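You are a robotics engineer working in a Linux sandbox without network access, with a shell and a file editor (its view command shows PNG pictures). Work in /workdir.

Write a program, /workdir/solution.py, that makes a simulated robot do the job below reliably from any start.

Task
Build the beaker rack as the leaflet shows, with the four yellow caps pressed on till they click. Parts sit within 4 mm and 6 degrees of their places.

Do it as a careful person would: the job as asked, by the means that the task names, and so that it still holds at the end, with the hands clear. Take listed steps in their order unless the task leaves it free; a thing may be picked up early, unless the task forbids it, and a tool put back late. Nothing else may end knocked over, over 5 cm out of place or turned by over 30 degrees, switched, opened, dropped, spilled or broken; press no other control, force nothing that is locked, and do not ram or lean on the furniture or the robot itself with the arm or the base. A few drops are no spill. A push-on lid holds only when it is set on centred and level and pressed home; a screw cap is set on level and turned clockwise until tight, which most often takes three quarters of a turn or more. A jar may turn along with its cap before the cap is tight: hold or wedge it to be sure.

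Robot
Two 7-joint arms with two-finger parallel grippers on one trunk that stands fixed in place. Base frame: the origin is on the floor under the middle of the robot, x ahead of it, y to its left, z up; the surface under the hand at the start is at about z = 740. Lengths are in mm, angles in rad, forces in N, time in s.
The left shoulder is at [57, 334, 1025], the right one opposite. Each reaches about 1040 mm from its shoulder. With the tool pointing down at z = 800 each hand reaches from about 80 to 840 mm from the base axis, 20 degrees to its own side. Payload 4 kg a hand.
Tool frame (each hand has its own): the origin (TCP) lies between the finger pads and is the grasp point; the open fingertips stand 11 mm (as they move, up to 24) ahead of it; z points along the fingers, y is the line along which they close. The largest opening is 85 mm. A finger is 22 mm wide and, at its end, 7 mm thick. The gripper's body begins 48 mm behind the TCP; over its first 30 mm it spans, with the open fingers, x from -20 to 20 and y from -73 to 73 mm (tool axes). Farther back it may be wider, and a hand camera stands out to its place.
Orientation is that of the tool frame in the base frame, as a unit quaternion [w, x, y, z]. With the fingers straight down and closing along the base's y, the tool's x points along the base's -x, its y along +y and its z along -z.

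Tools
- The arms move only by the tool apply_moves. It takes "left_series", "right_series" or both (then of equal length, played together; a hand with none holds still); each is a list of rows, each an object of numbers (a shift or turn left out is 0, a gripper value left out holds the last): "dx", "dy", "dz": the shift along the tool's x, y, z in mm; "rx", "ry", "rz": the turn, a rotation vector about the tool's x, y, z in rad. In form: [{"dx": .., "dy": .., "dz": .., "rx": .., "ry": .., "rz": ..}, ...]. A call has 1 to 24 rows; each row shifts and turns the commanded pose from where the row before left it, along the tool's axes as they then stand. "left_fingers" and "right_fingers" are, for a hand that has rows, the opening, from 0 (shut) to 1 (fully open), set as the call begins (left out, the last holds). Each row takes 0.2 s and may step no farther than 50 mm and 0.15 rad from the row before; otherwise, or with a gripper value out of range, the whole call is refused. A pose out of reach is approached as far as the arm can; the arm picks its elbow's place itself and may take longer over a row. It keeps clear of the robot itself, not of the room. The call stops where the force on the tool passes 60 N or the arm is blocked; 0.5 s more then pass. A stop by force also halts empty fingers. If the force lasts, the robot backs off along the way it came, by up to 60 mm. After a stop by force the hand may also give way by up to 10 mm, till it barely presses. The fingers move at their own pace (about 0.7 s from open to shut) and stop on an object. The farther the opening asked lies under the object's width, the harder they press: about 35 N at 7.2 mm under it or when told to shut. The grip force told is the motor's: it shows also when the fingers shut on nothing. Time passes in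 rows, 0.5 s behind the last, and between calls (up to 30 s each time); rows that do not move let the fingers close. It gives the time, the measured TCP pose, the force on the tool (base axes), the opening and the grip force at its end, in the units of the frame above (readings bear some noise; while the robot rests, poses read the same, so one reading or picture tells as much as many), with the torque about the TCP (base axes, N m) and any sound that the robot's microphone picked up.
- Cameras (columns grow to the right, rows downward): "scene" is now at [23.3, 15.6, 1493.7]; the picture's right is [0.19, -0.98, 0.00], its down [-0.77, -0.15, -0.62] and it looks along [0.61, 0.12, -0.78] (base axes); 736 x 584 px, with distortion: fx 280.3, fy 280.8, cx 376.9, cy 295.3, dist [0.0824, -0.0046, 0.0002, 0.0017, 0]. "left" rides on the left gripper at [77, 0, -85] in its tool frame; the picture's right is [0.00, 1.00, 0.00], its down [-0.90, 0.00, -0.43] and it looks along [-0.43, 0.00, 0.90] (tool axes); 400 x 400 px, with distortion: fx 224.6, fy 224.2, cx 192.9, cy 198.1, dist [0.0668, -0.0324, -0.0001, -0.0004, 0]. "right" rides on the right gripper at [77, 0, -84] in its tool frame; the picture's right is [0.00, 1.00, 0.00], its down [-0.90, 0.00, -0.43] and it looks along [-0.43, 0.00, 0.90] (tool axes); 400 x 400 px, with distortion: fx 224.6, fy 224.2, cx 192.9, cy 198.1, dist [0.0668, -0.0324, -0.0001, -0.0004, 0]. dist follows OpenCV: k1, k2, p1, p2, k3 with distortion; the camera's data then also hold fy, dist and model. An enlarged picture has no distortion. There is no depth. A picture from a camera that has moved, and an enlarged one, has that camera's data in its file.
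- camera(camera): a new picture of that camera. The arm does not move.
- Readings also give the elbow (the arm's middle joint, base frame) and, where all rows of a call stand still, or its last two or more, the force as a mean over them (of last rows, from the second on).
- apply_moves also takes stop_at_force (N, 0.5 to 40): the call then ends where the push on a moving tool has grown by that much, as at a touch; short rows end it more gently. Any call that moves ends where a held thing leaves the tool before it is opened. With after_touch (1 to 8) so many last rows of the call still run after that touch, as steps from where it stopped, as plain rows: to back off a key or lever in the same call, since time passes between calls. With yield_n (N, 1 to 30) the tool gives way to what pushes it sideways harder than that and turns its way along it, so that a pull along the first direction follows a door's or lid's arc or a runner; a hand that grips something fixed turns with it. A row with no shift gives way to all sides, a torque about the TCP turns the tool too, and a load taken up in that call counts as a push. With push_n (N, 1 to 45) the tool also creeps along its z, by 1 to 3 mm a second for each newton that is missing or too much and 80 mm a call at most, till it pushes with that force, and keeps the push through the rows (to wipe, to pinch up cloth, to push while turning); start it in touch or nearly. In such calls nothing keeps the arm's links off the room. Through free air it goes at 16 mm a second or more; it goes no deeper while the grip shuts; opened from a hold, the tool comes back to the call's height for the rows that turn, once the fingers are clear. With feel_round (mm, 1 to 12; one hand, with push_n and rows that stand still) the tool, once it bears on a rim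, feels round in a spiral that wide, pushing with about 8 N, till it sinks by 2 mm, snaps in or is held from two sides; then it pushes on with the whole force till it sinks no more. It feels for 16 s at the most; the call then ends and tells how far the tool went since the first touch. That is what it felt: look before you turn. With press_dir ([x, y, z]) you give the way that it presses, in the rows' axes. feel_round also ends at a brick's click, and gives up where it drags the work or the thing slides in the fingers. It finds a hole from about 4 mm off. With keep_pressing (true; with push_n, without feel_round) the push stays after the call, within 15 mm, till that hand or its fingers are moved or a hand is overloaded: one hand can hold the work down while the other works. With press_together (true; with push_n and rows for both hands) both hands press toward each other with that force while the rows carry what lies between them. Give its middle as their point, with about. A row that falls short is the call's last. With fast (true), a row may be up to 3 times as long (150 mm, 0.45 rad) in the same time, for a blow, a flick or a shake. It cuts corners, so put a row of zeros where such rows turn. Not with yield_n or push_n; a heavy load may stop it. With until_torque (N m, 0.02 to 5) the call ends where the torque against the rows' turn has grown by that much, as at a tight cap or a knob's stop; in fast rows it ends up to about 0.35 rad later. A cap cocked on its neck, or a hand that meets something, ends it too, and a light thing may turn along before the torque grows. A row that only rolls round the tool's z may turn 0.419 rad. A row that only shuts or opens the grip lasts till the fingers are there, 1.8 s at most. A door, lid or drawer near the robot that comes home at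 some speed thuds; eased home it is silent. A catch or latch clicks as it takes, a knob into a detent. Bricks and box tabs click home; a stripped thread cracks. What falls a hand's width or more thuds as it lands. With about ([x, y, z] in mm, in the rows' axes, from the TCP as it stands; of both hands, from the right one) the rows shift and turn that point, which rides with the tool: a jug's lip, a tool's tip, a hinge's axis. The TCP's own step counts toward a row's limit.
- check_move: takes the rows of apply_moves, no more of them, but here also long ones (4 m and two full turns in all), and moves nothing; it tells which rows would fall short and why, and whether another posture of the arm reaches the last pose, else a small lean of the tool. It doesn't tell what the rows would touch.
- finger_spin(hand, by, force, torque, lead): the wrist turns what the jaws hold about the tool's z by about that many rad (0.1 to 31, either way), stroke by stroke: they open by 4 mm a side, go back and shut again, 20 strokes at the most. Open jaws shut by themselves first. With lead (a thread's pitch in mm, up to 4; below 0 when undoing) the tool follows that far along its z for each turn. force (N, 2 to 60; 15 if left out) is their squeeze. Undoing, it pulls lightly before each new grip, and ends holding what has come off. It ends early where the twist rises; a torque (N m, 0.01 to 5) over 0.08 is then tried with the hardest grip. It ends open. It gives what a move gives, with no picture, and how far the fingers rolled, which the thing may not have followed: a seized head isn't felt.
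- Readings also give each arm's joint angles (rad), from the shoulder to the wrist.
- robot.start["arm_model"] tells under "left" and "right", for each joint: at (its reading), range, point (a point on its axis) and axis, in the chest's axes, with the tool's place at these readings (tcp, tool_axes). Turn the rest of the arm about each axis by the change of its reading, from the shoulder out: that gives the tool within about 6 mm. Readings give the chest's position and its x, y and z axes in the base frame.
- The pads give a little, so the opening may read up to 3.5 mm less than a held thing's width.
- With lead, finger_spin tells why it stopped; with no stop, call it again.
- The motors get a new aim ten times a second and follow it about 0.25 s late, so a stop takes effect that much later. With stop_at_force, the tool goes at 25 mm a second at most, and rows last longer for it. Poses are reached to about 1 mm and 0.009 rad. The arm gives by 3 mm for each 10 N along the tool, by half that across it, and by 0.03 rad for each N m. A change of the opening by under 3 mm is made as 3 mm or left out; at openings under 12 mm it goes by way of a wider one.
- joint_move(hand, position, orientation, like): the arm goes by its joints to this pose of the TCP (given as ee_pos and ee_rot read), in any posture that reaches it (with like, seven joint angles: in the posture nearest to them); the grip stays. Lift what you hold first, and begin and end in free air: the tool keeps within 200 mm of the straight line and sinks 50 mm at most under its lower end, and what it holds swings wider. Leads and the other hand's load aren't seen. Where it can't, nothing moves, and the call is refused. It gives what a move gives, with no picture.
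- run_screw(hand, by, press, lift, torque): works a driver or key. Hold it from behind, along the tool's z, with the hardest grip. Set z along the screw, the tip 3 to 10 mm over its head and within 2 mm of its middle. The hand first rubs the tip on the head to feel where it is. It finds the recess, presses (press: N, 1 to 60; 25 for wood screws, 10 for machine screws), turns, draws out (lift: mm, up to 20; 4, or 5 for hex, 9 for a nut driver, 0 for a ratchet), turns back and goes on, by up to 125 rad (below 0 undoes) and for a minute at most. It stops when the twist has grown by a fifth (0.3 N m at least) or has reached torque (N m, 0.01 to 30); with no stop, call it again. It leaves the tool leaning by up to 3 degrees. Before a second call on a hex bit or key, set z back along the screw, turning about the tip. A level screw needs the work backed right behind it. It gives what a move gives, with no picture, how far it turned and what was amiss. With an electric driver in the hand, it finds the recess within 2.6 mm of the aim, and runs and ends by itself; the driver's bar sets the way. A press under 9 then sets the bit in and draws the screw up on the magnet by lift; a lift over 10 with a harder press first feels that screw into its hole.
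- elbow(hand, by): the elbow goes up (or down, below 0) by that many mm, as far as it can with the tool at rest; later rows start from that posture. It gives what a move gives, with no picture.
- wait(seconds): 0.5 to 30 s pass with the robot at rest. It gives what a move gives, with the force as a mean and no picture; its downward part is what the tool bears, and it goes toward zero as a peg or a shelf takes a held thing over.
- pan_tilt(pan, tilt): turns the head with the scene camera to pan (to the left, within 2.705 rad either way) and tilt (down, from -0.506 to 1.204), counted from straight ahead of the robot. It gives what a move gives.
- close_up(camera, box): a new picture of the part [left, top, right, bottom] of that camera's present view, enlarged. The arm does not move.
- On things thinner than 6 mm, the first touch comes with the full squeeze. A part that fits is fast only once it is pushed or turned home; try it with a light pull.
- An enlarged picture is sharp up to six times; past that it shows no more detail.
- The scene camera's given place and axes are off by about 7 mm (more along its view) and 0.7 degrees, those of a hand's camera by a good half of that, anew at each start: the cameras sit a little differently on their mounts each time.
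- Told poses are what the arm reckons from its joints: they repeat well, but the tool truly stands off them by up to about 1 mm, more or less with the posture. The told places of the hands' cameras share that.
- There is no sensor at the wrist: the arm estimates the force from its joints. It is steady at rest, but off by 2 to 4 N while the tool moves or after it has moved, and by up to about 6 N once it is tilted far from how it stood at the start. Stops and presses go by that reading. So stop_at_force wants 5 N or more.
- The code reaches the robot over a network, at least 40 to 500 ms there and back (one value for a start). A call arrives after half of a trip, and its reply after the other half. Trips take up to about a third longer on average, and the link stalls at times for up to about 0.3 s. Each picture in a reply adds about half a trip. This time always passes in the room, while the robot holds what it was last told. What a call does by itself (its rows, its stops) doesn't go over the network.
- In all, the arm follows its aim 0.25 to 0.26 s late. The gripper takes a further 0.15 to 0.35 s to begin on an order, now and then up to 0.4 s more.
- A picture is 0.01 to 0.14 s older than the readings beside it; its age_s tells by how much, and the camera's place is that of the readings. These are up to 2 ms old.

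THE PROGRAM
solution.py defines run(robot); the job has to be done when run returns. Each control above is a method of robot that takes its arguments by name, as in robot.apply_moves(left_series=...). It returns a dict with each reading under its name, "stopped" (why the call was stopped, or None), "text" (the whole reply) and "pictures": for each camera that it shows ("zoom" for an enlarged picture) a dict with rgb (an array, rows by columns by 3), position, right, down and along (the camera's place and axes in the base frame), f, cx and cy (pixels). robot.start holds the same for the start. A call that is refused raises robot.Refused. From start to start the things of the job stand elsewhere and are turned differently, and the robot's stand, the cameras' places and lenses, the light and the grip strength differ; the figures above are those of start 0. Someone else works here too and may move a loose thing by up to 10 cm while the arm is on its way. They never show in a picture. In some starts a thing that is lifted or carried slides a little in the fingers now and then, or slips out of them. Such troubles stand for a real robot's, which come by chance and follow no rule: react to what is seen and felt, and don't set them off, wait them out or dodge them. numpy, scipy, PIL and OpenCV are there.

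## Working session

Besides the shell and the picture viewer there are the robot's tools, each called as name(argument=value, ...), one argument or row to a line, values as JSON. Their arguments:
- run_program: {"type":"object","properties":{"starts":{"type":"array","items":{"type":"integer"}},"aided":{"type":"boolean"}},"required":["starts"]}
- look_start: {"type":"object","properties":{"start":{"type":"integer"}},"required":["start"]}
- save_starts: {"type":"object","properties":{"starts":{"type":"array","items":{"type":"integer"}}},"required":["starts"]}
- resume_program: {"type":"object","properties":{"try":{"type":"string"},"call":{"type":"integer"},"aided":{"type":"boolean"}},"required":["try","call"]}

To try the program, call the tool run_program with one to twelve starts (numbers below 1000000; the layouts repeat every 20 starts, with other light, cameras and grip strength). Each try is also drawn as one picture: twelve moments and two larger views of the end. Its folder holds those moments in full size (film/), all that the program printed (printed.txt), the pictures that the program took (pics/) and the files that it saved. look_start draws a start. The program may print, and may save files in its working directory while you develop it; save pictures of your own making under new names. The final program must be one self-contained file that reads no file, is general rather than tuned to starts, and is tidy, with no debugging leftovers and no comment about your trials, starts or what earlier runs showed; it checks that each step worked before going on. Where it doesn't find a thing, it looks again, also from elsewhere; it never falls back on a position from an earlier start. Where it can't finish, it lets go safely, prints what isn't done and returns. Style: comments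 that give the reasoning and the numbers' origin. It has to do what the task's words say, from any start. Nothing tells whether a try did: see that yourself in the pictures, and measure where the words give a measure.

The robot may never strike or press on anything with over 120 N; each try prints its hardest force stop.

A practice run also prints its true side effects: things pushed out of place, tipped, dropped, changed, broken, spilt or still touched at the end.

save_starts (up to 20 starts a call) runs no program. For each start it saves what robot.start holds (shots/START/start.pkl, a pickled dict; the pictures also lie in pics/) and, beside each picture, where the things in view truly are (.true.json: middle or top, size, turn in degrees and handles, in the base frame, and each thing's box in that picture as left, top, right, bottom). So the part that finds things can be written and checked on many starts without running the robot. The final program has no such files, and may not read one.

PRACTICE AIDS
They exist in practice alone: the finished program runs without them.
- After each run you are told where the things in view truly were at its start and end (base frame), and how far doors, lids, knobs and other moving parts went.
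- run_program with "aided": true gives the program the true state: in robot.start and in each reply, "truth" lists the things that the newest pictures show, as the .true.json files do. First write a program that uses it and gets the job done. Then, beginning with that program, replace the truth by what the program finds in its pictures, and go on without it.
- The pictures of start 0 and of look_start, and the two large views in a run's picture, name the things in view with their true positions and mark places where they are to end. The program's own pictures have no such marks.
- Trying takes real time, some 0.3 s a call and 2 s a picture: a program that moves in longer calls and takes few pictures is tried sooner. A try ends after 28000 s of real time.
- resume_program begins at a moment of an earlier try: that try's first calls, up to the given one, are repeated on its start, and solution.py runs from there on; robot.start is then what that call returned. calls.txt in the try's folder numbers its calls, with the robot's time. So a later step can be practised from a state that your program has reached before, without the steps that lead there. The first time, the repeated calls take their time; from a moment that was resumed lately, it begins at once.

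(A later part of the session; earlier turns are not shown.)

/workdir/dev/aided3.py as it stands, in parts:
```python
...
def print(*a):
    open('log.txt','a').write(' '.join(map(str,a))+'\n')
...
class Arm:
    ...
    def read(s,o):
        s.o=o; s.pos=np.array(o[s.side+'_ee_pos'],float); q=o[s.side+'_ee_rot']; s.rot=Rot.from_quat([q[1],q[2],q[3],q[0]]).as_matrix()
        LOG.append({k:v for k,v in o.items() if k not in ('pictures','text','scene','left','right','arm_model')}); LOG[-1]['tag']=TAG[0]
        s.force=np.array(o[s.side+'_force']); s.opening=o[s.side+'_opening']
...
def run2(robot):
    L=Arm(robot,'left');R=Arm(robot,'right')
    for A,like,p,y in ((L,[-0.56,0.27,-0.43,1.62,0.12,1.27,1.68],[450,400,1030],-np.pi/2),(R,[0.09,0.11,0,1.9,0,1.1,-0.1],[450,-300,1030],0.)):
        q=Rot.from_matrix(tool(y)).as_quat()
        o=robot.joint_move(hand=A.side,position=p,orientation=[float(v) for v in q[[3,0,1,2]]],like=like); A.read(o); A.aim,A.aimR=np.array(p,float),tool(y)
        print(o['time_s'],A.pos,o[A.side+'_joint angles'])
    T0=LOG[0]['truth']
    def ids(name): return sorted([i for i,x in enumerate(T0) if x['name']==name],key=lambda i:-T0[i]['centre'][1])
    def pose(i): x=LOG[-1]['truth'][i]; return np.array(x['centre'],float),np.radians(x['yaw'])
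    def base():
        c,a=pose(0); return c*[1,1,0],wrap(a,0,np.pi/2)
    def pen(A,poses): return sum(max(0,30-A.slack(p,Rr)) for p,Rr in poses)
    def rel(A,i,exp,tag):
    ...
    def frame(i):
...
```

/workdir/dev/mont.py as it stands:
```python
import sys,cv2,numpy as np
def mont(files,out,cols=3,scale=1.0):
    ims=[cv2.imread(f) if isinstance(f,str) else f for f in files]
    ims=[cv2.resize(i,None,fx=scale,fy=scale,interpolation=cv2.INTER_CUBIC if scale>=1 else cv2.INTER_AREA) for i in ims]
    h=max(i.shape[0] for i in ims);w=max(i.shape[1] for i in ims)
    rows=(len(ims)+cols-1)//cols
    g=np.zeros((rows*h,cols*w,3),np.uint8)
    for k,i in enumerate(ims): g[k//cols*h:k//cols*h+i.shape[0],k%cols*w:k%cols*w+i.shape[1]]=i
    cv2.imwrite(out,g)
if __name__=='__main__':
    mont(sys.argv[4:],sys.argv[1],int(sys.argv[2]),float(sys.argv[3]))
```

View /workdir/dev/m.png

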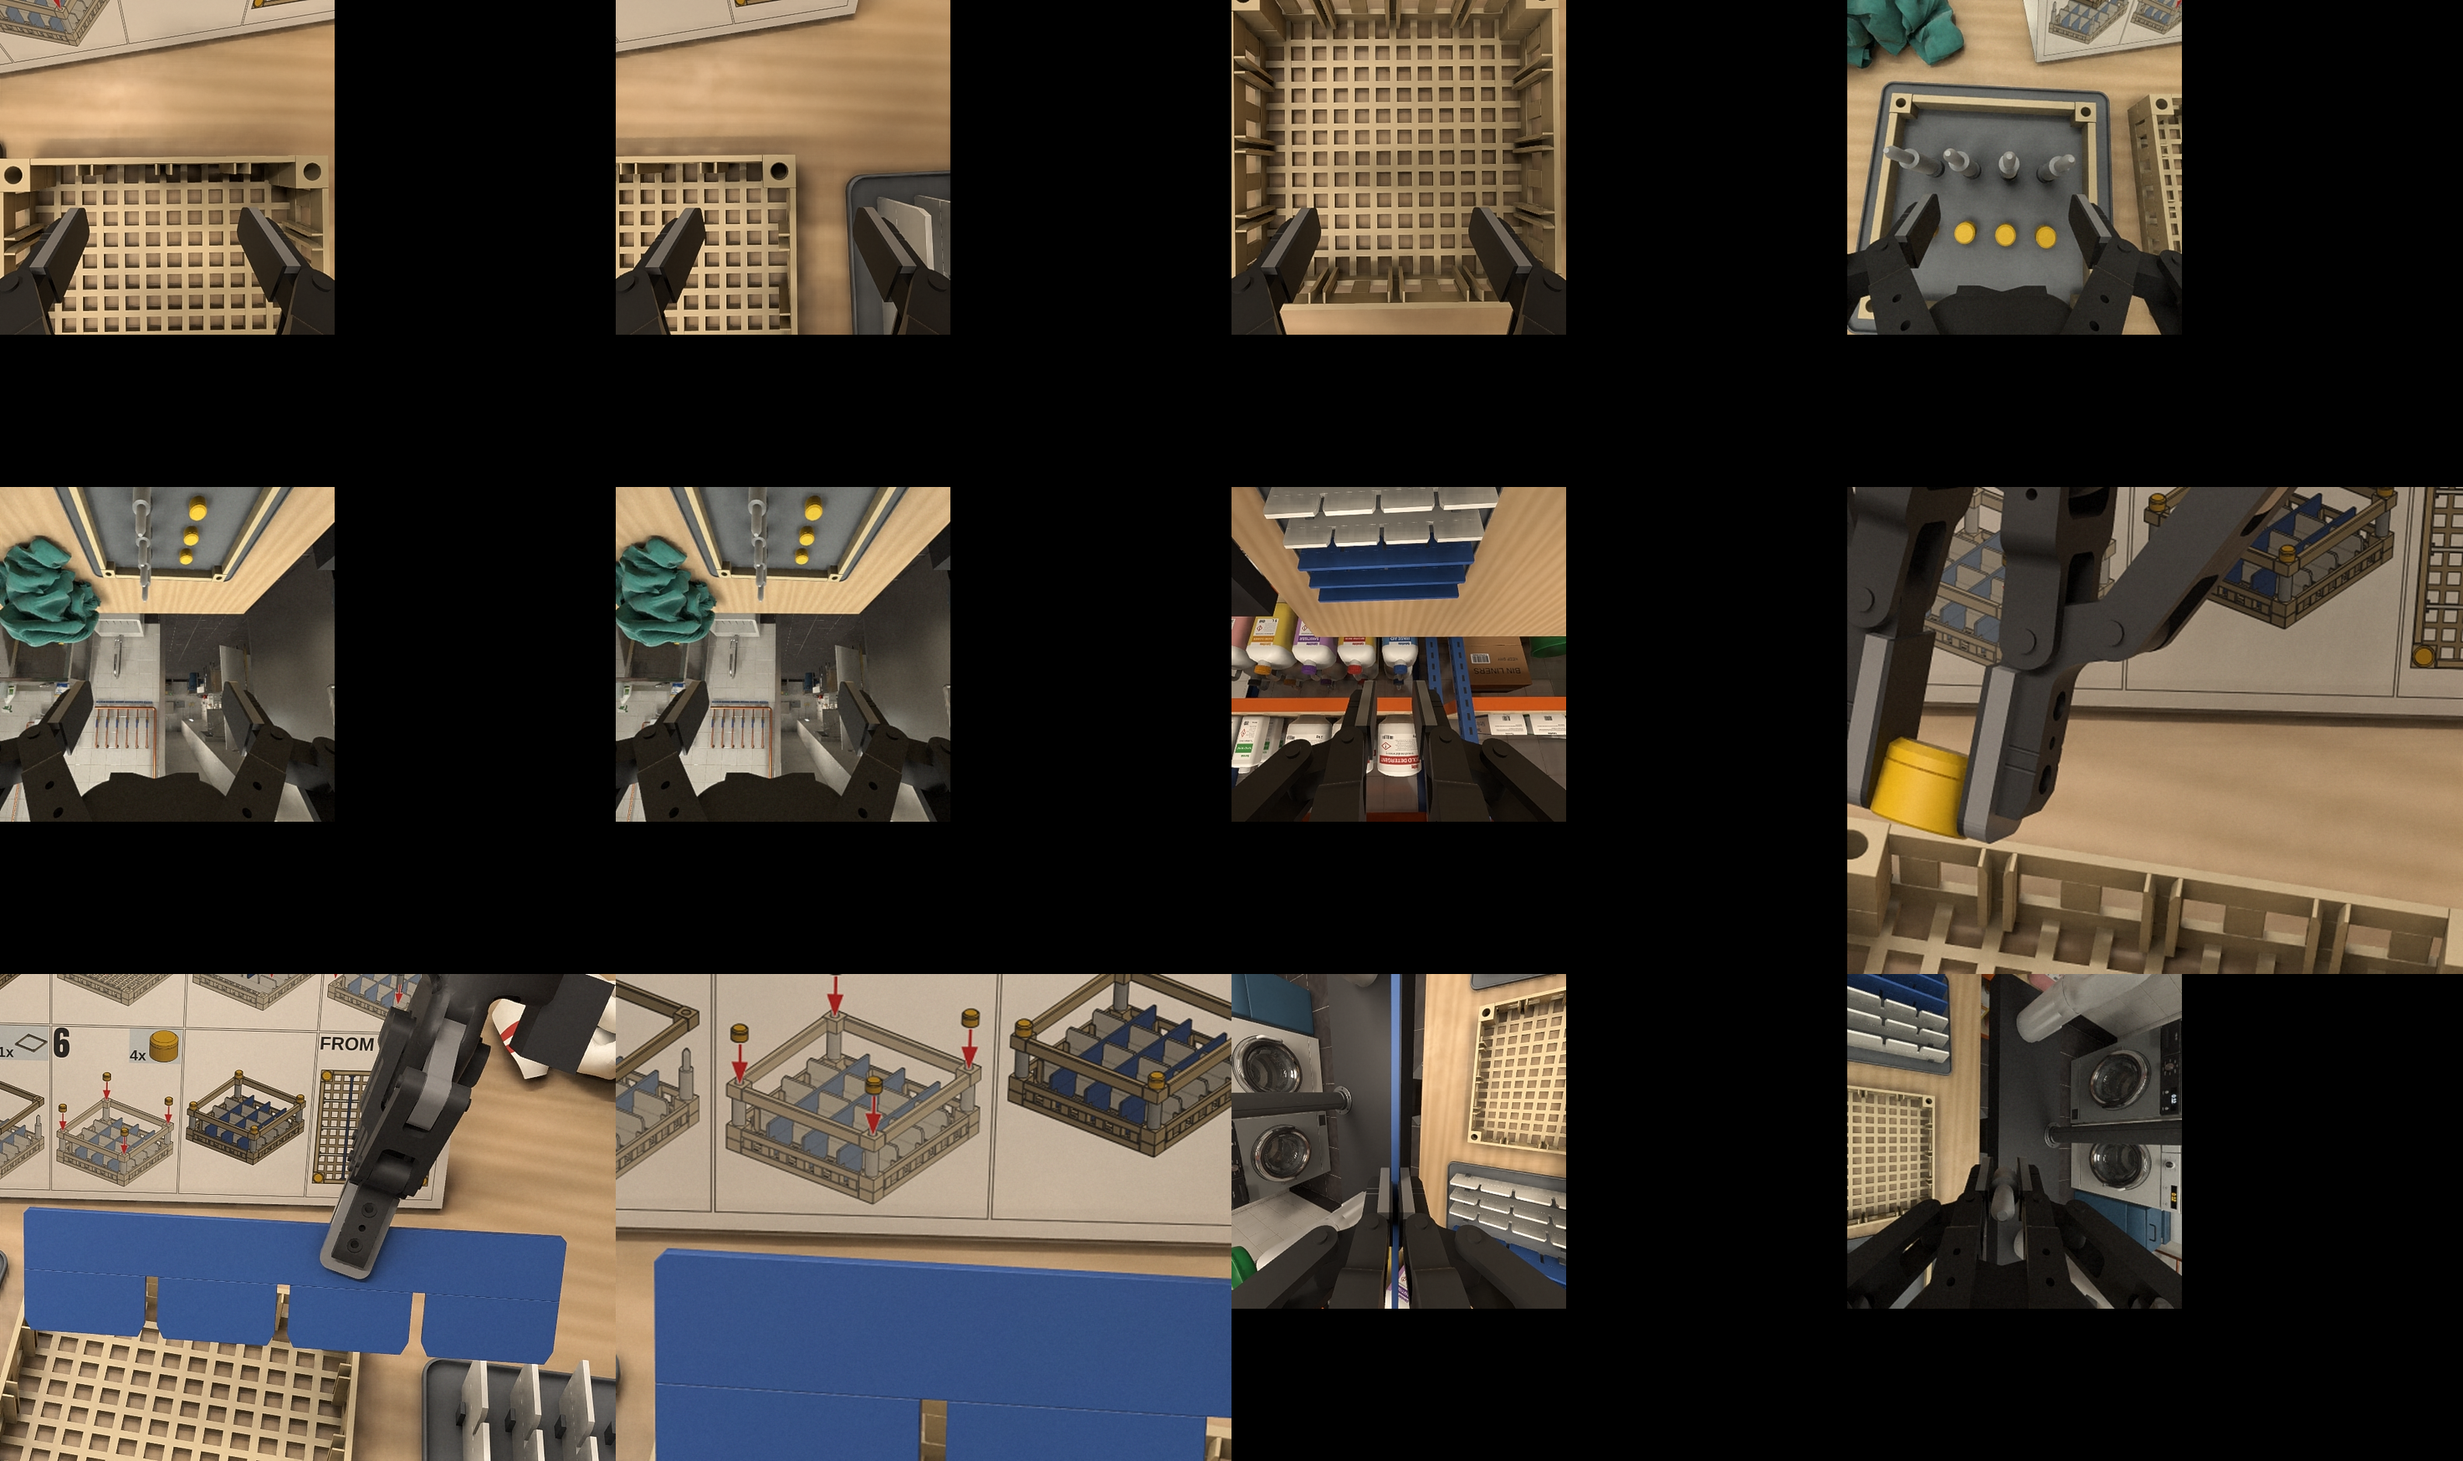

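View /workdir/dev/m2.png

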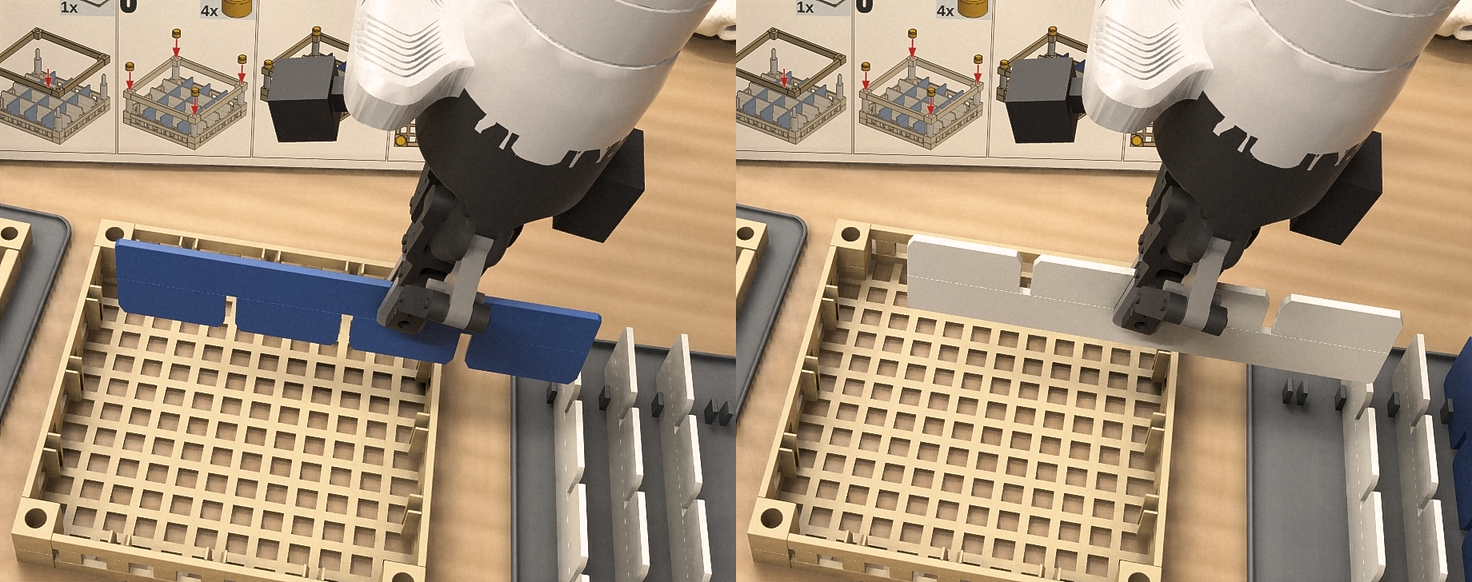

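```bash
mkdir -p /workdir/dev/src && cd /workdir/dev/src && cat > a_geom.py <<'E'
"""Builds the beaker rack: three grey dividers, three blue ones, four posts, the top frame, four caps.

Every part has a solid model, and its pose is found by fitting the model's edges to pictures. Each
part goes through one loop: locate it, take it, measure it again in the hand just above its place,
lower it till it touches, let go, and look whether it sits. A part that has slid, has been moved or
has fallen merely enters that loop in another pose. Lengths are in mm and angles in rad; poses are
4 x 4 matrices in the robot's base frame.
"""
from functools import lru_cache
from itertools import product

import cv2
import numpy as np
from scipy.optimize import least_squares
from scipy.spatial import ConvexHull
from scipy.spatial.transform import Rotation

TABLE = 740.0
UP = np.array([0.0, 0.0, 1.0])
inv = np.linalg.inv
norm = np.linalg.norm


# ---------------------------------------------------------------------------------------- poses

def pose(shift=(0, 0, 0), turn=(0, 0, 0)):
    """A pose from a shift and a rotation vector; rows of them give a stack of poses."""
    shift, turn = np.broadcast_arrays(np.asarray(shift, float), np.asarray(turn, float))
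    out = np.zeros(shift.shape[:-1] + (4, 4))
    out[..., :3, :3] = Rotation.from_rotvec(turn.copy()).as_matrix()
    out[..., :3, 3] = shift
    out[..., 3, 3] = 1
    return out


def six(T):
    """The shift and rotation vector of a pose, as six numbers."""
    return np.concatenate([T[..., :3, 3], Rotation.from_matrix(T[..., :3, :3]).as_rotvec()], axis=-1)


def carry(T, points):
    return np.asarray(points, float) @ T[:3, :3].T + T[:3, 3]


def raised(T, by):
    return pose(by * UP) @ T


def unit(v):
    return v / (norm(v, axis=-1, keepdims=True) + 1e-12)


def wrap(angle, middle=0.0, period=2 * np.pi):
    return (angle - middle + period / 2) % period + middle - period / 2


def spun(T, towards):
    """The pose(s) turned about their own z so that their x leans as far as it can `towards`."""
    out = T.copy()
    out[..., :3, 1] = unit(np.cross(T[..., :3, 2], towards + np.array([1e-6, 2e-6, 0])))
    out[..., :3, 0] = np.cross(out[..., :3, 1], T[..., :3, 2])
    return out


# --------------------------------------------------------------------------------- solid models

def box(xs, ys, zs):
    return np.array(list(product(xs, ys, zs)), float)


def ring(radius, z, count=12):
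    angles = (np.arange(count) + 0.5) * 2 * np.pi / count
    return np.c_[radius * np.cos(angles), radius * np.sin(angles), np.full(count, z)]


def fourfold(solids):
    return [carry(pose(turn=k * np.pi / 2 * UP), solid) for k in range(4) for solid in solids]


def circle_edge(centre, radius, facing, outward, count):
    """Edge samples on a level circle whose flat face looks up (facing = 1) or down (-1)."""
    radial = ring(1, 0, count)
    return [(centre + radius * r, np.cross(UP, r), facing * UP, outward * r, 2 * np.pi * radius / count)
            for r in radial]


class Shape:
    """A rigid thing as a union of convex solids, with sample points along its edges.

    A sample is its point, the edge's direction, the normals of the two faces that meet there, and
    the length of edge that it stands for.
    """
    spacing = 4.0
    is_round = False

    def __init__(self, solids, more_edges=()):
        self.solids = solids
        self.corners = np.vstack(solids)
        self.radius = norm(self.corners, axis=1).max()
        self.hulls = [ConvexHull(solid) for solid in solids]
        faces = [np.unique(hull.equations.round(6) + 0.0, axis=0) for hull in self.hulls]
        self.planes = np.vstack(faces)
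        self.first = np.cumsum([0] + [len(f) for f in faces[:-1]])
        samples = self.edge_samples() + list(more_edges)
        self.points, self.tangents, self.normals_a, self.normals_b, self.lengths = map(np.array, zip(*samples))

    def edge_samples(self):
        samples = []
        for hull in self.hulls:
            for i, neighbours in enumerate(hull.neighbors):
                for j in neighbours[neighbours > i]:
                    a, b = hull.equations[i, :3], hull.equations[j, :3]
                    if a @ b > 0.999:
                        continue
                    p, q = hull.points[np.intersect1d(hull.simplices[i], hull.simplices[j])]
                    count = int(np.ceil(norm(q - p) / self.spacing))
                    samples += [(p + (q - p) * (k + 0.5) / count, unit(q - p), a, b, norm(q - p) / count)
                                for k in range(count)]
        # A sample that also lies on a second solid is on a seam, not on an edge.
        touched = (self.distances(np.array([s[0] for s in samples])) < 0.05).sum(axis=1)
        return [s for s, count in zip(samples, touched) if count == 1]

    def distances(self, points):
        """How far each point is outside each solid (a lower bound; negative inside)."""
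        return np.maximum.reduceat(points @ self.planes[:, :3].T + self.planes[:, 3], self.first, axis=1)

    def hides(self, eye, points, grow):
        """Whether the shape, grown by so much, cuts the line from the eye to each point."""
        height = self.planes[:, :3] @ eye + self.planes[:, 3] - grow
        rate = (points - eye) @ self.planes[:, :3].T + 1e-9
        crossing = -height / rate
        enter = np.maximum.reduceat(np.where(rate < 0, crossing, 0), self.first, axis=1)
        leave = np.minimum.reduceat(np.where(rate > 0, crossing, 1), self.first, axis=1)
        return (np.maximum(enter, 0) < np.minimum(leave, 1)).any(axis=1)


class RoundShape(Shape):
    """A turned part, from sections (radius, z, radius, z). It is drawn with its x towards the eye."""
    is_round = True

    def __init__(self, sections, rims):
        self.sections = sections
        solids = [np.vstack([ring(r0, z0), ring(r1, z1)]) for r0, z0, r1, z1 in sections]
        super().__init__(solids, [s for r, z, facing in rims for s in circle_edge(z * UP, r, facing, 1, 16)])

    def edge_samples(self):
        samples, front = [], np.array([1.0, 0, 0])
        for (r0, z0, r1, z1), side in product(self.sections, (-1, 1)):
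            p, q = np.array([0, side * r0, z0]), np.array([0, side * r1, z1])
            count = int(np.ceil(norm(q - p) / 2.5))
            lean = np.array([0, 1e-3 * side, 0])
            samples += [(p + (q - p) * (k + 0.5) / count, unit(q - p), lean + front, lean - front, norm(q - p) / count)
                        for k in range(count)]
        return samples


# The kit's measures, in mm, as read off enlarged pictures. Each model's origin is its middle.
PITCH = 57.0        # from slot to slot
CORNER = 108.0      # from the rack's middle to a post, along each axis
CORNERS = [np.array([x, y, 0]) * CORNER for x, y in ((1, -1), (-1, -1), (1, 1), (-1, 1))]


def divider_shape(slots_up):
    """228 x 4 x 56, with three slots 5.2 wide and half as deep as the plate, and chamfered lead-ins."""
    side = 1 if slots_up else -1
    end_cut = {1: 3, -1: 6}     # the upper corners are cut back by 3 mm, the lower ones by 6

    def plate(x0, x1, half, cut0, cut1):
        outline = [(x0, 0), (x1, 0), (x0, 28 - cut0), (x0 + 3, 28), (x1, 28 - cut1), (x1 - 3, 28)]
        return np.array([(x, y, half * z) for x, z in outline for y in (-2, 2)], float)

    bounds = [-114] + [x + d for x in (-PITCH, 0, PITCH) for d in (-2.6, 2.6)] + [114]
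    cuts = [end_cut[side]] + [6] * 6 + [end_cut[side]]
    teeth = [plate(*bounds[k:k + 2], side, *cuts[k:k + 2]) for k in range(0, 8, 2)]
    return Shape(teeth + [plate(-114, 114, -side, end_cut[-side], end_cut[-side])])


def square_shape(half_height, wall, hole, more=()):
    """240 mm square: four walls between 24 mm corner blocks, each of which has a hole."""
    zs = (-half_height, half_height)
    side = [box((120 - wall, 120), (-96, 96), zs), box((96, 120), (96, 120), zs), *more]
    return Shape(fourfold(side), [s for c in CORNERS for s in circle_edge(c + half_height * UP, hole, 1, -1, 20)])


RIBS = [box((107, 115), (y + 2.6 * s, y + 6.1 * s), (-15, 20)) for y in (-PITCH, 0, PITCH) for s in (-1, 1)]
BASE = square_shape(20, 5, 6.5, RIBS)
FRAME = square_shape(10, 10, 5.5)
GREY, BLUE = divider_shape(True), divider_shape(False)
POST = RoundShape([(4.25, -48.5, 6, -45.5), (6, -45.5, 6, -30.5), (9, -30.5, 9, 15.5), (5, 15.5, 5, 41.5),
                   (5, 41.5, 2, 48.5)], [(4.25, -48.5, -1), (9, -30.5, -1), (9, 15.5, 1), (2, 48.5, 1)])
CAP = RoundShape([(11, -8.5, 11, 6.5), (11, 6.5, 9, 8.5)], [(11, -8.5, -1), (11, 6.5, 1)])


def fingertip(opening):
    """How far the fingertips stand ahead of the TCP: they swing on 57 mm links, from 11 to 24 mm."""
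    return np.sqrt(57 ** 2 - (opening / 2 - 5) ** 2) - 32.5


@lru_cache(maxsize=None)
def hand_shape(opening):
    """The gripper, its camera and the wrist, in the tool frame; drawn over pictures and a little stout."""
    y, tip = opening / 2, fingertip(opening)

    def link(half_width, outline):
        return np.array([(x, y_, z) for x in (-half_width, half_width) for y_, z in outline], float)

    pad = [(x, y_, z) for x, z in ((7, tip), (11, tip - 4), (11, tip - 38)) for y_ in (y, y + 7)]
    finger = [np.array(pad + [(-x, y_, z) for x, y_, z in pad]),
              link(8, [(y + 7, tip - 2), (y + 12, tip - 7), (y + 7, tip - 38), (y + 14, tip - 38)]),
              link(19.5, [(y + 1, tip - 41), (y + 13, tip - 38), (y + 32, tip - 47), (6, -78), (60, -95),
                          (56 + y * 0.4, -85 + y * 0.3)])]
    return Shape(finger + [f * [1, -1, 1] for f in finger] + [
        np.vstack([box((-20, 20), (-30, 30), (-66,)), ring(41, -85), ring(46, -150)]),
        np.vstack([ring(49, -135), ring(49, -320)]),
        box((45, 100), (-19, 19), (-125, -88)),     # the camera
        box((20, 75), (-50, 50), (-175, -140)),     # its bracket
        box((-75, -35), (-20, 20), (-120, -80))])   # the box opposite


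class Body:
    """A shape at a pose."""

    def __init__(self, shape, where):
        self.shape, self.pose = shape, where

    def distance(self, points):
        return self.shape.distances(carry(inv(self.pose), points)).min(axis=1)

    def hides(self, eye, points, grow):
        back = inv(self.pose)
        return self.shape.hides(carry(back, eye), carry(back, points), grow)

E
cat > b_vision.py <<'E'

# --------------------------------------------------------------------------------------- vision

def ramp(value, low, high):
    return np.clip((value - low) / (high - low), 0, 1)


# How much a pixel looks like each material, from 0 to 1. They are ratios, so that shade and the
# cameras' exposure matter little; the bounds lie between the material and the wood or the trays.
COLOURS = {
    'blue': lambda r, g, b: ramp((b - np.maximum(r, g)) / (b + 20), 0.12, 0.24),
    'yellow': lambda r, g, b: ramp((np.minimum(r, g) - b) / (r + 20), 0.35, 0.48),
    'grey': lambda r, g, b: ramp(abs(r - b) / (r + 20), 0.27, 0.15) * ramp(g, 60, 200),
    'beige': lambda r, g, b: ramp((r - b) / (r + 20), 0.08, 0.2) * ramp(g, 50, 140),
}


def sample(image, uv):
    uv = uv.astype(np.float32)
    return cv2.remap(image, uv[..., 0], uv[..., 1], cv2.INTER_LINEAR, borderMode=cv2.BORDER_CONSTANT)


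def slopes(image):
    return [cv2.Sobel(image, cv2.CV_32F, dx, 1 - dx, scale=1 / 8) for dx in (1, 0)]


class View:
    """An undistorted picture, its camera's pose, and the robot's own bodies at that moment."""

    def __init__(self, picture, mount, robot_bodies):
        self.told = np.eye(4)
        self.told[:3] = np.column_stack([picture[key] for key in ('right', 'down', 'along', 'position')])
        self.camera = self.told @ mount
        self.f, self.centre = picture['f'], np.array([picture['cx'], picture['cy']])
        self.robot_bodies = robot_bodies
        self.rgb = cv2.GaussianBlur(picture['rgb'].astype(np.float32), (0, 0), 0.8)
        self.size = np.array(self.rgb.shape[1::-1])
        self.gx, self.gy = slopes(self.rgb)
        # The slope that counts as half an edge: a step of some 10 grey levels, more in a grainy picture.
        self.faint = 2.0 + 1.5 * np.percentile(norm(self.gx, axis=2), 30)

    @property
    def eye(self):
        return self.camera[:3, 3]

    def project(self, points):
        local = (points - self.eye) @ self.camera[:3, :3]
        return self.centre + self.f * local[..., :2] / np.maximum(local[..., 2:], 1)

    def pixels_per_mm(self, point):
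        return self.f / max((point - self.eye) @ self.camera[:3, 2], 40)

    def posed(self, shape, T):
        return spun(T, self.eye - T[..., :3, 3]) if shape.is_round else T

    def visible(self, shape, T, others):
        """The indices of the edge samples that are in the picture and that nothing hides."""
        T = self.posed(shape, T)
        points, eye = carry(T, shape.points), carry(inv(T), self.eye)
        uv, sight = self.project(points), eye - shape.points
        faces = np.maximum((sight * shape.normals_a).sum(1), (sight * shape.normals_b).sum(1)) > 0
        index = np.flatnonzero(faces & (uv > 4).all(1) & (uv < self.size - 5).all(1))
        for body, grow in [(Body(shape, T), -0.4)] + [(b, 0.3) for b in others] + [(b, 1.5) for b in self.robot_bodies]:
            index = index[~body.hides(self.eye, points[index], grow)]
        return index

    def cover(self, bodies):
        """A mask of the pixels that these bodies take up."""
        mask = np.zeros(self.rgb.shape[:2], np.uint8)
        for body in bodies:
            for solid in body.shape.solids:
                points = carry(body.pose, solid)
                points = points[(points - self.eye) @ self.camera[:3, 2] > 5]
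                if len(points) > 2:
                    cv2.fillConvexPoly(mask, cv2.convexHull(self.project(points).round().astype(np.int32)), 1)
        return cv2.dilate(mask, np.ones((5, 5), np.uint8)) > 0

    def cues(self, colour, ignored):
        """Per pixel: the thinned edges as doubled-angle vectors, and the likeness to a colour.

        With doubled angles an edge along a model's edge counts for it and one across it against it,
        so that a lattice or other clutter sums to nothing.
        """
        xx, yy, xy = [(a * b).sum(2) for a, b in ((self.gx, self.gx), (self.gy, self.gy), (self.gx, self.gy))]
        energy = np.hypot(xx - yy, 2 * xy) + 1e-6
        angle = np.arctan2(2 * xy, xx - yy) / 2
        grid, step = np.indices(energy.shape)[::-1].transpose(1, 2, 0), np.dstack([np.cos(angle), np.sin(angle)])
        crest = energy >= np.maximum(sample(energy, grid + step), sample(energy, grid - step))
        weight = crest / (energy + 3 * self.faint ** 2)
        cues = np.dstack([weight * (xx - yy), weight * 2 * xy, COLOURS[colour](*self.rgb.transpose(2, 0, 1))])
        cues[self.cover(ignored)] = 0
        return cues.astype(np.float32)


class Evidence:
    """Scores many poses of a shape at once against one view, blurred so that near misses count."""

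    def __init__(self, view, shape, colour, index, ignored, near):
        self.view, self.shape = view, shape
        stride = len(index) // 130 + 1      # some 100 samples are enough for a search
        self.index, self.lengths = index[::stride], shape.lengths[index[::stride]] * stride
        self.cues, self.zoom = view.cues(colour, ignored), view.pixels_per_mm(near)

    def blur(self, mm):
        # The maps are shrunk till the blur is 1.5 of their pixels; 3.8 = 1.5 sqrt(2 pi) scales a clean edge to 1.
        size = np.ceil(self.view.size / max(1.0, mm * self.zoom / 1.5)).astype(int)
        self.shrink = size / self.view.size
        maps = cv2.GaussianBlur(cv2.resize(self.cues, tuple(size), interpolation=cv2.INTER_AREA), (0, 0), 1.5)
        self.maps = 3.8 * np.dstack([maps[..., :2] / np.float32(self.shrink[0]), *slopes(maps[..., 2])])

    def score(self, poses):
        """The length of edge, in mm, that the picture bears out, plus the outline with the right colour inside."""
        view, shape, index = self.view, self.shape, self.index
        if not len(index):
            return np.zeros(len(poses))
        local = (inv(view.camera) @ view.posed(shape, poses))[:, :3].astype(np.float32)

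        def turned(vectors):
            return (local[:, :, :3] @ vectors[index].T.astype(np.float32)).transpose(1, 0, 2)

        point = turned(shape.points) + local[:, :, 3].T[:, :, None]
        a, b = turned(shape.normals_a), turned(shape.normals_b)
        front_a, front_b = (point * a).sum(0) < 0, (point * b).sum(0) < 0
        across = np.cross(point, turned(shape.tangents), axis=0)    # normal of the plane through eye and edge
        length = np.hypot(across[0], across[1]) + 1e-6
        nx, ny = across[:2] / length * np.sign((across * (a + b)).sum(0))
        depth = np.maximum(point[2], 1)
        uv = view.centre + view.f * (point[:2] / depth).transpose(1, 2, 0)
        cos2, sin2, cx, cy = sample(self.maps, (uv + 0.5) * self.shrink - 0.5).transpose(2, 0, 1)
        edge = np.clip(cos2 * (nx * nx - ny * ny) + sin2 * 2 * nx * ny, -0.5, 1) - 0.1
        outline = front_a != front_b
        gain = edge * (outline + 0.5 * (front_a & front_b)) - 1.5 * outline * (cx * nx + cy * ny)
        return (gain * np.minimum(length / depth, 1)) @ self.lengths


def climb(shape, seeds, evidence, spread, blurs, penalty, keep, rng):
    """Lets the best seeds climb by random steps through ever sharper maps; returns the best few."""
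    def score(poses):
        return np.concatenate([sum(e.score(chunk) for e in evidence) - penalty(chunk)
                               for chunk in np.array_split(poses, len(poses) // 1000 + 1)])

    poses = seeds
    for blur in blurs:
        for e in evidence:
            e.blur(blur)
        scores = score(poses)
        best = np.argsort(-scores)[:keep]
        poses, scores = poses[best], scores[best]
        # A step moves the shape's far end by about the blur. Long, thin parts may roll farther.
        levers = np.sqrt((shape.points ** 2).sum(1).mean() - (shape.points ** 2).mean(0))
        stride = np.minimum(0.7 * blur / np.r_[1, 1, 1, levers], 0.5 * spread)
        for _ in range(6):
            steps = rng.normal(size=(10 * len(poses), 6)) * stride * (rng.random((10 * len(poses), 6)) < 0.6)
            trials = np.repeat(poses, 10, axis=0) @ pose(steps[:, :3], steps[:, 3:])
            gains = score(trials).reshape(-1, 10)
            better = gains.max(1) > scores
            poses[better] = trials[10 * np.arange(len(poses)) + gains.argmax(1)][better]
            scores = np.maximum(scores, gains.max(1))
        keep = max(keep // 2, 4)
    return poses[np.argsort(-scores)]


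def refine(shape, T, views, others, guess, spread):
    """Gauss-Newton fit of the visible edges to the nearest crests in the pictures.

    Returns the pose, the length of edge that lies on a crest, and the length that should be visible.
    """
    offsets = np.arange(-5, 5.1, 0.5)
    for turn_no, reach in enumerate((2.5, 2.0, 1.5, 1.2, 1.0, 1.0)):
        if turn_no % 3 == 0:
            seen = [view.visible(shape, T, others) for view in views]
        matrix, vector = np.diag(spread ** -2.0), -six(inv(guess) @ T) / spread ** 2
        matched = shown = 0.0
        for view, index in zip(views, seen):
            if not len(index):
                continue
            drawn = view.posed(shape, T)
            points = carry(drawn, shape.points[index])
            uv, depth = view.project(points), (points - view.eye) @ view.camera[:3, 2]
            across = np.cross(points - view.eye, shape.tangents[index] @ drawn[:3, :3].T)
            normal = across @ view.camera[:3, :2]
            length = norm(normal, axis=1) + 1e-6
            normal, across = normal / length[:, None], across / length[:, None]
            line = uv[:, None] + offsets[:, None] * normal[:, None]
            gx, gy = sample(view.gx, line), sample(view.gy, line)
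            nx, ny = normal[:, 0, None, None], normal[:, 1, None, None]
            slope = norm(gx * nx + gy * ny, axis=2)
            slant = norm(gy * nx - gx * ny, axis=2)
            left, mid, right = slope[:, :-2], slope[:, 1:-1], slope[:, 2:]
            crest = (mid > left) & (mid >= right) & (slant[:, 1:-1] < 0.6 * mid)
            offset = offsets[1:-1] + 0.25 * (right - left) / np.maximum(2 * mid - left - right, 1e-6)
            weight = crest * mid ** 2 / (mid ** 2 + view.faint ** 2 * 3) * np.exp(-0.5 * (offset / reach) ** 2)
            pick = np.arange(len(index)), weight.argmax(1)
            lengths = shape.lengths[index] * np.minimum(length / depth, 1)
            weight, offset = weight[pick] * lengths, np.clip(offset[pick], -5, 5)
            matched, shown = matched + weight.sum(), shown + lengths.sum()
            push = (across * (view.f / depth)[:, None]) @ T[:3, :3]
            jacobian = np.c_[push, np.cross(carry(inv(T), points), push)]
            # Each 10 mm of edge counts as one measurement, good to 0.5 pixel and 0.3 mm of the model.
            weight = weight / 10 / (0.5 ** 2 + (0.3 * view.f / depth) ** 2)
            matrix, vector = matrix + (jacobian.T * weight) @ jacobian, vector + jacobian.T @ (weight * offset)
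        step = np.linalg.solve(matrix, vector)
        T = T @ pose(step[:3], step[3:])
    return T, matched, shown


def best_of(shape, candidates, views, others, guess, spread, penalty):
    """Refines up to four distinct candidates; returns the best one and the share of its edges that is borne out."""
    tried, fits = [], []
    for T in candidates:
        if len(tried) < 4 and all(apart(shape, T, other) > 1.5 for other in tried):
            tried.append(T)
            fits.append(refine(shape, T, views, others, T if guess is None else guess, spread))
    T, matched, shown = max(fits, key=lambda f: f[1] - 0.25 * f[2] - penalty(f[0][None])[0])
    return T, matched / (shown + 0.3 * shape.radius)


def apart(shape, T, other):
    """The farthest that any point of the shape lies from where it would be at the other pose."""
    if shape.is_round:
        T = spun(T, other[:3, 0])
    return norm(carry(T, shape.corners) - carry(other, shape.corners), axis=1).max()


def fit(shape, colour, guess, spread, views, others):
    """The pose near a guess; `spread` is the guess's uncertainty along and about the shape's own axes."""
    rng, spread = np.random.default_rng(0), np.asarray(spread, float)
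    evidence = [Evidence(v, shape, colour, v.visible(shape, guess, others), [], guess[:3, 3]) for v in views]

    def penalty(poses):
        return 0.015 * shape.radius * ((six(inv(guess) @ poses) / spread) ** 2).sum(1)

    steps = rng.normal(size=(500, 6)) * spread * np.linspace(0, 1.5, 500)[:, None]
    doubt = max(spread[:3].max(), spread[3:].max() * shape.radius)
    blurs = [b for b in (6, 3) if b < 0.7 * doubt] + [1.5, 0.8]
    found = climb(shape, guess @ pose(steps[:, :3], steps[:, 3:]), evidence, spread, blurs, penalty, 16, rng)
    return best_of(shape, [found[0], guess, *found[1:]], views, others, guess, spread, penalty)

E
cat > ../vt.py <<'E'
"""helpers for offline tests"""
import sys,pickle,glob,time,json
import numpy as np,cv2
np.set_printoptions(suppress=True,precision=2,linewidth=200)
src=''.join(open(f).read() for f in sorted(glob.glob('/workdir/dev/src/[a-y]_*.py')))
open('/workdir/dev/sol.py','w').write(src)
sys.path.insert(0,'/workdir/dev')
from sol import *
from mont import mont
def oldview(f,mount=np.eye(4),opening=85):
    p=pickle.load(open(f,'rb')); b=[]
    if 'tp' in p:
        T=np.eye(4);T[:3,:3]=p['tR'];T[:3,3]=p['tp']; b=[Body(hand_shape(opening),T)]
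    v=View(p,mount,b); v.raw=p['rgb']; return v
def draw(v,items,others=(),k=2,crop=None,hand=False):
    im=cv2.resize(np.ascontiguousarray(v.raw[:,:,::-1]),None,fx=k,fy=k,interpolation=cv2.INTER_CUBIC)
    im=(255*(im/255.)**0.8).astype(np.uint8); al=[]
    for sh,T,col in items:
        i=v.visible(sh,T,others); uv=v.project(carry(v.posed(sh,T),sh.points[i]))
        for u in (uv+0.5)*k-0.5: cv2.circle(im,tuple(int(x) for x in np.round(u*16)),12,col,-1,cv2.LINE_AA,4)
        al.append((v.project(carry(T,sh.corners))+0.5)*k)
    if hand:
        for b in v.robot_bodies:
            for s in b.shape.solids:
                P=carry(b.pose,s); P=P[(P-v.eye)@v.camera[:3,2]>5]
                if len(P)>2: cv2.polylines(im,[cv2.convexHull(((v.project(P)+0.5)*k).astype(np.int32))],True,(0,255,0),1)
    if crop:
        a=np.vstack(al); lo=np.clip(a.min(0)-crop,0,np.array(im.shape[1::-1])-20).astype(int); hi=np.maximum(a.max(0)+crop,lo+20).astype(int); im=im[lo[1]:hi[1],lo[0]:hi[0]]
    return im
RED=(0,0,255);GRN=(0,255,0);MAG=(255,0,255)
def desc(T): s=six(T); return '%7.1f %7.1f %6.1f | %6.2f %6.2f %7.2f'%(*s[:3],*np.degrees(s[3:]))
E
cat > ../t1.py <<'E'
from vt import *
for s in (BASE,FRAME,GREY,BLUE,POST,CAP,hand_shape(20)): print(len(s.points),len(s.planes))
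x=np.load('/workdir/dev/rc.npy'); mr=pose(x[:3],x[3:6]/1000); x=np.load('/workdir/dev/lc.npy'); ml=pose(x[:3],x[3:6]/1000)
D='/workdir/runs/005_start0/'
B=pose([463,50,760],[0,0,0.017]); ims=[]
for n in ['rc0','rc1','rc2','rc3','rc4','lc0','lc1','lc2','rib_top_w']:
    v=oldview(D+n+'.pkl',mr if n[0]=='r' else ml); t=time.time()
    T,q=fit(BASE,'beige',B@pose([5,-6,0],[0,0,0.04]),[6,6,.3,.002,.002,.05],[v],[]); print(n,desc(T),round(q,2),round(time.time()-t,2),v.faint)
    if n in('rc1','lc0'): ims.append(draw(v,[(BASE,T,RED)],hand=True))
mont(ims,'/workdir/dev/m.png',2)
E
cd ..; python t1.py
```

```text
1752 192
1032 48
402 40
402 40
148 70
48 28
1832 102
rc0   462.4    49.9  759.6 |   0.06  -0.00    0.14 0.66 0.12 2.8616023
rc1   462.3    50.0  759.7 |   0.06  -0.04    0.15 0.67 0.1 2.9316404
rc2   462.0    50.0  759.6 |  -0.03  -0.03    0.13 0.65 0.1 3.445538
rc3   462.0    49.9  759.8 |   0.07  -0.07    0.12 0.67 0.11 3.4754446
rc4   462.1    49.7  759.8 |   0.02   0.08    0.13 0.65 0.13 3.0052347
lc0   468.1    44.1  760.0 |   0.00   0.00    3.27 0.0 0.04 3.35679
lc1   468.1    44.1  760.0 |   0.00   0.00    3.27 0.0 0.04 3.5374594
lc2   468.1    44.1  760.0 |   0.00   0.00    3.27 0.0 0.04 3.5522459
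rib_top_w   462.0    50.6  759.7 |  -0.02  -0.12    0.12 0.75 0.06 2.7216103
```

View /workdir/dev/m.png

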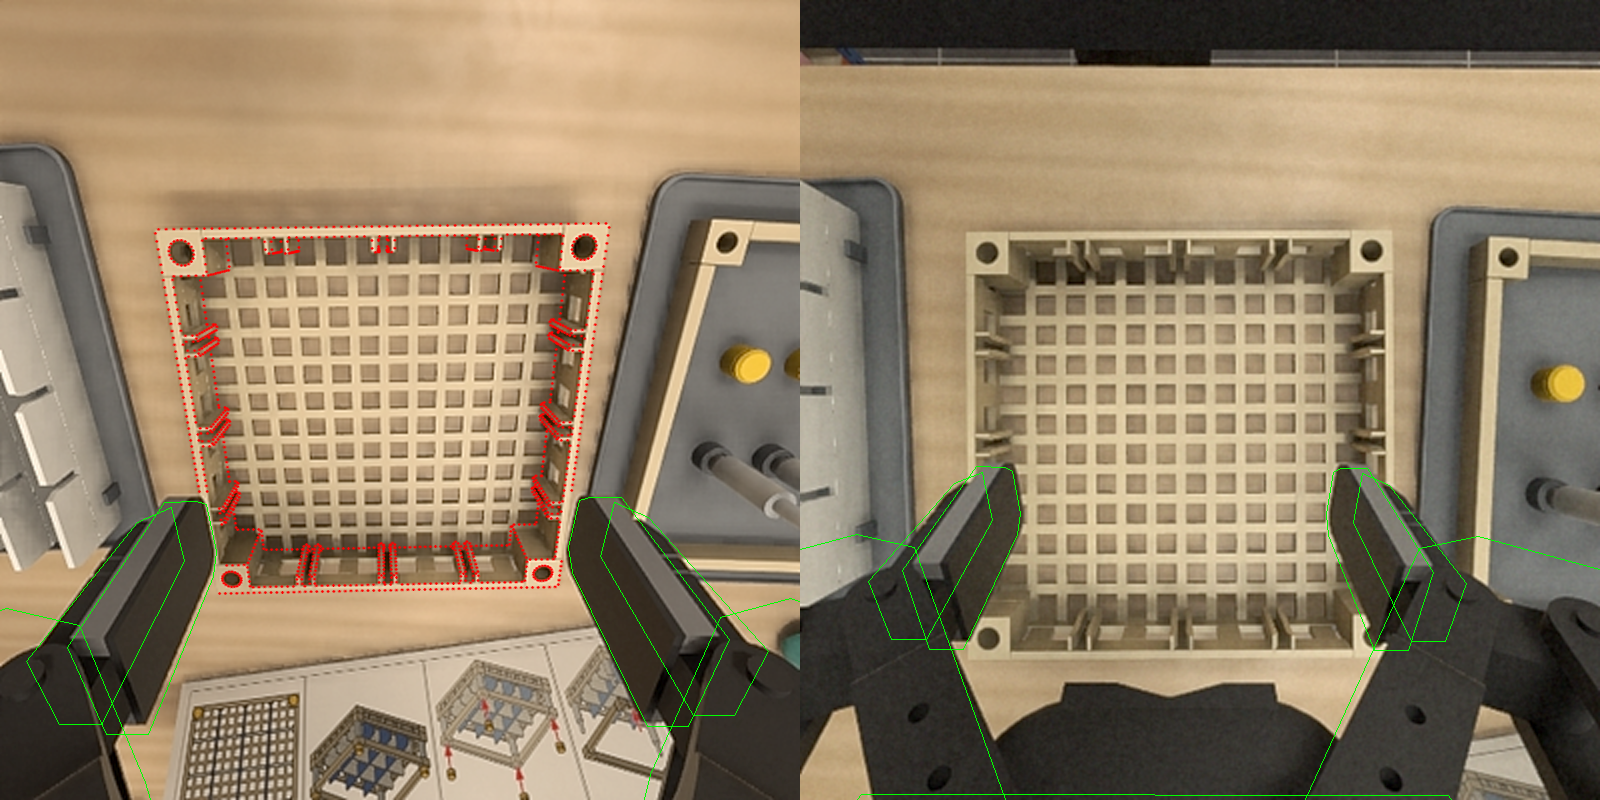

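```bash
cd /workdir/dev; python - <<'E'
s=open('src/a_geom.py').read()
s=s.replace("return (np.maximum(enter, 0) < np.minimum(leave, 1)).any(axis=1)","return ((enter > 0) & (enter < np.minimum(leave, 1))).any(axis=1)    # the camera's own case has enter = 0")
open('src/a_geom.py','w').write(s)
E
cat > t1.py <<'E'
from vt import *
x=np.load('/workdir/dev/rc.npy'); mr=pose(x[:3],x[3:6]/1000); print(np.degrees(x[8])); x=np.load('/workdir/dev/lc.npy'); ml=pose(x[:3],x[3:6]/1000); print(np.degrees(x[8]))
D='/workdir/runs/005_start0/'
B=pose([463,50,760],[0,0,0.017]); ims=[]
for n in ['lc0','lc1','lc2']:
    v=oldview(D+n+'.pkl',mr if n[0]=='r' else ml); t=time.time()
    T,q=fit(BASE,'beige',B@pose([5,-6,0],[0,0,0.04]),[6,6,.3,.002,.002,.05],[v],[]); print(n,desc(T),round(q,2),round(time.time()-t,2),v.faint)
tr=json.load(open('/workdir/shots/0/pics/000_scene.true.json'))['things']
SH={'rack base':(BASE,'beige'),'lower divider':(GREY,'grey'),'upper divider':(BLUE,'blue'),'top frame':(FRAME,'beige'),'corner post':(POST,'grey'),'post cap':(CAP,'yellow')}
W=[Body(SH[x['name']][0],pose(x['centre'],[0,0,np.radians(wrap(x['yaw'],0,90))])) for x in tr]
rng=np.random.default_rng(1)
for f,m,op,ids in [(D+'div_top',mr,85,range(1,7)),(D+'tray',ml,85,range(7,16)),('/workdir/runs/007_start0/post_pre',ml,36,range(7,16))]:
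    v=oldview(f+'.pkl',m,op); it=[]
    for i in ids:
        t=time.time(); sh,col=SH[tr[i]['name']]
        g=W[i].pose@pose(rng.normal(size=3)*[3,3,0],[0,0,rng.normal()*0.03])
        T,q=fit(sh,col,g,[4,4,.3,.01,.005,.04],[v],[w for w in W if w is not W[i]]); print(tr[i]['name'][:7],desc(inv(W[i].pose)@T),round(q,2),round(time.time()-t,2)); it.append((sh,T,RED))
    ims.append(draw(v,it,crop=20,hand=True))
mont(ims,'/workdir/dev/m.png',3)
E
python t1.py
```

```text
0.1238372994676129
0.5407691672265982
lc0   462.1    51.3  759.2 |   0.04  -0.01    0.50 0.64 0.1 3.35679
lc1   462.0    51.5  759.3 |   0.05   0.03    0.54 0.63 0.1 3.5374594
lc2   462.2    51.2  759.7 |   0.03   0.04    0.50 0.67 0.11 3.5522459
lower d     0.4    -0.7   -0.1 |   0.09  -0.01   -0.78 0.81 0.07
upper d    -0.1    -3.2    0.1 |  -5.06  -0.03   -0.73 0.87 0.07
lower d    -0.3    -0.7   -0.1 |  -0.00   0.00   -0.77 0.82 0.08
upper d    -1.1    -0.6    0.1 |  -0.14   0.01   -0.73 0.78 0.07
lower d    -0.8     1.0   -0.1 |   3.28   0.01   -0.74 0.87 0.1
upper d    -0.8    -0.6   -0.0 |  -0.36  -0.01   -0.72 0.76 0.08
top fra    -0.9     0.9   -0.6 |  -0.07   0.20    0.23 0.8 0.1
corner     -0.6     0.1    0.0 |  -0.48  -0.03   -1.93 0.54 0.05
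corner     -0.7     0.2    0.0 |  -0.07   0.02    1.09 0.58 0.05
corner     -0.8     0.0    0.0 |   0.00   0.02    0.25 0.5 0.05
corner     -0.9     0.1    0.0 |   0.22  -0.03   -1.76 0.49 0.05
post ca    -0.7     0.6   -0.0 |  -0.00   0.00   -0.88 0.72 0.04
post ca    -1.0     0.8   -0.0 |   0.08   0.04   -1.39 0.73 0.04
post ca    -1.1     0.6   -0.0 |  -0.09   0.04   -1.84 0.76 0.04
post ca    -0.9     0.8   -0.0 |  -0.02   0.00   -0.52 0.68 0.04
top fra    -1.0     1.1   -0.7 |   0.23   0.23    0.17 0.72 0.12
corner     -1.0     0.2    0.0 |  -0.36  -0.02    1.37 0.51 0.05
corner     -1.1    -0.2    0.0 |  -0.46  -0.03   -0.51 0.7 0.05
corner     -1.2     0.1    0.0 |  -0.03  -0.01    1.58 0.62 0.05
corner     -1.3    -0.3   -0.0 |  -0.32  -0.03   -0.65 0.58 0.05
post ca    -0.8     0.8   -0.0 |  -0.02   0.00   -1.96 0.73 0.04
post ca    -1.0     0.6   -0.0 |   0.01  -0.00    0.02 0.59 0.04
post ca    -1.2     0.7   -0.0 |  -0.04   0.03    0.46 0.76 0.04
post ca    -1.4     0.8   -0.0 |  -0.07   0.02   -3.89 0.82 0.04
```

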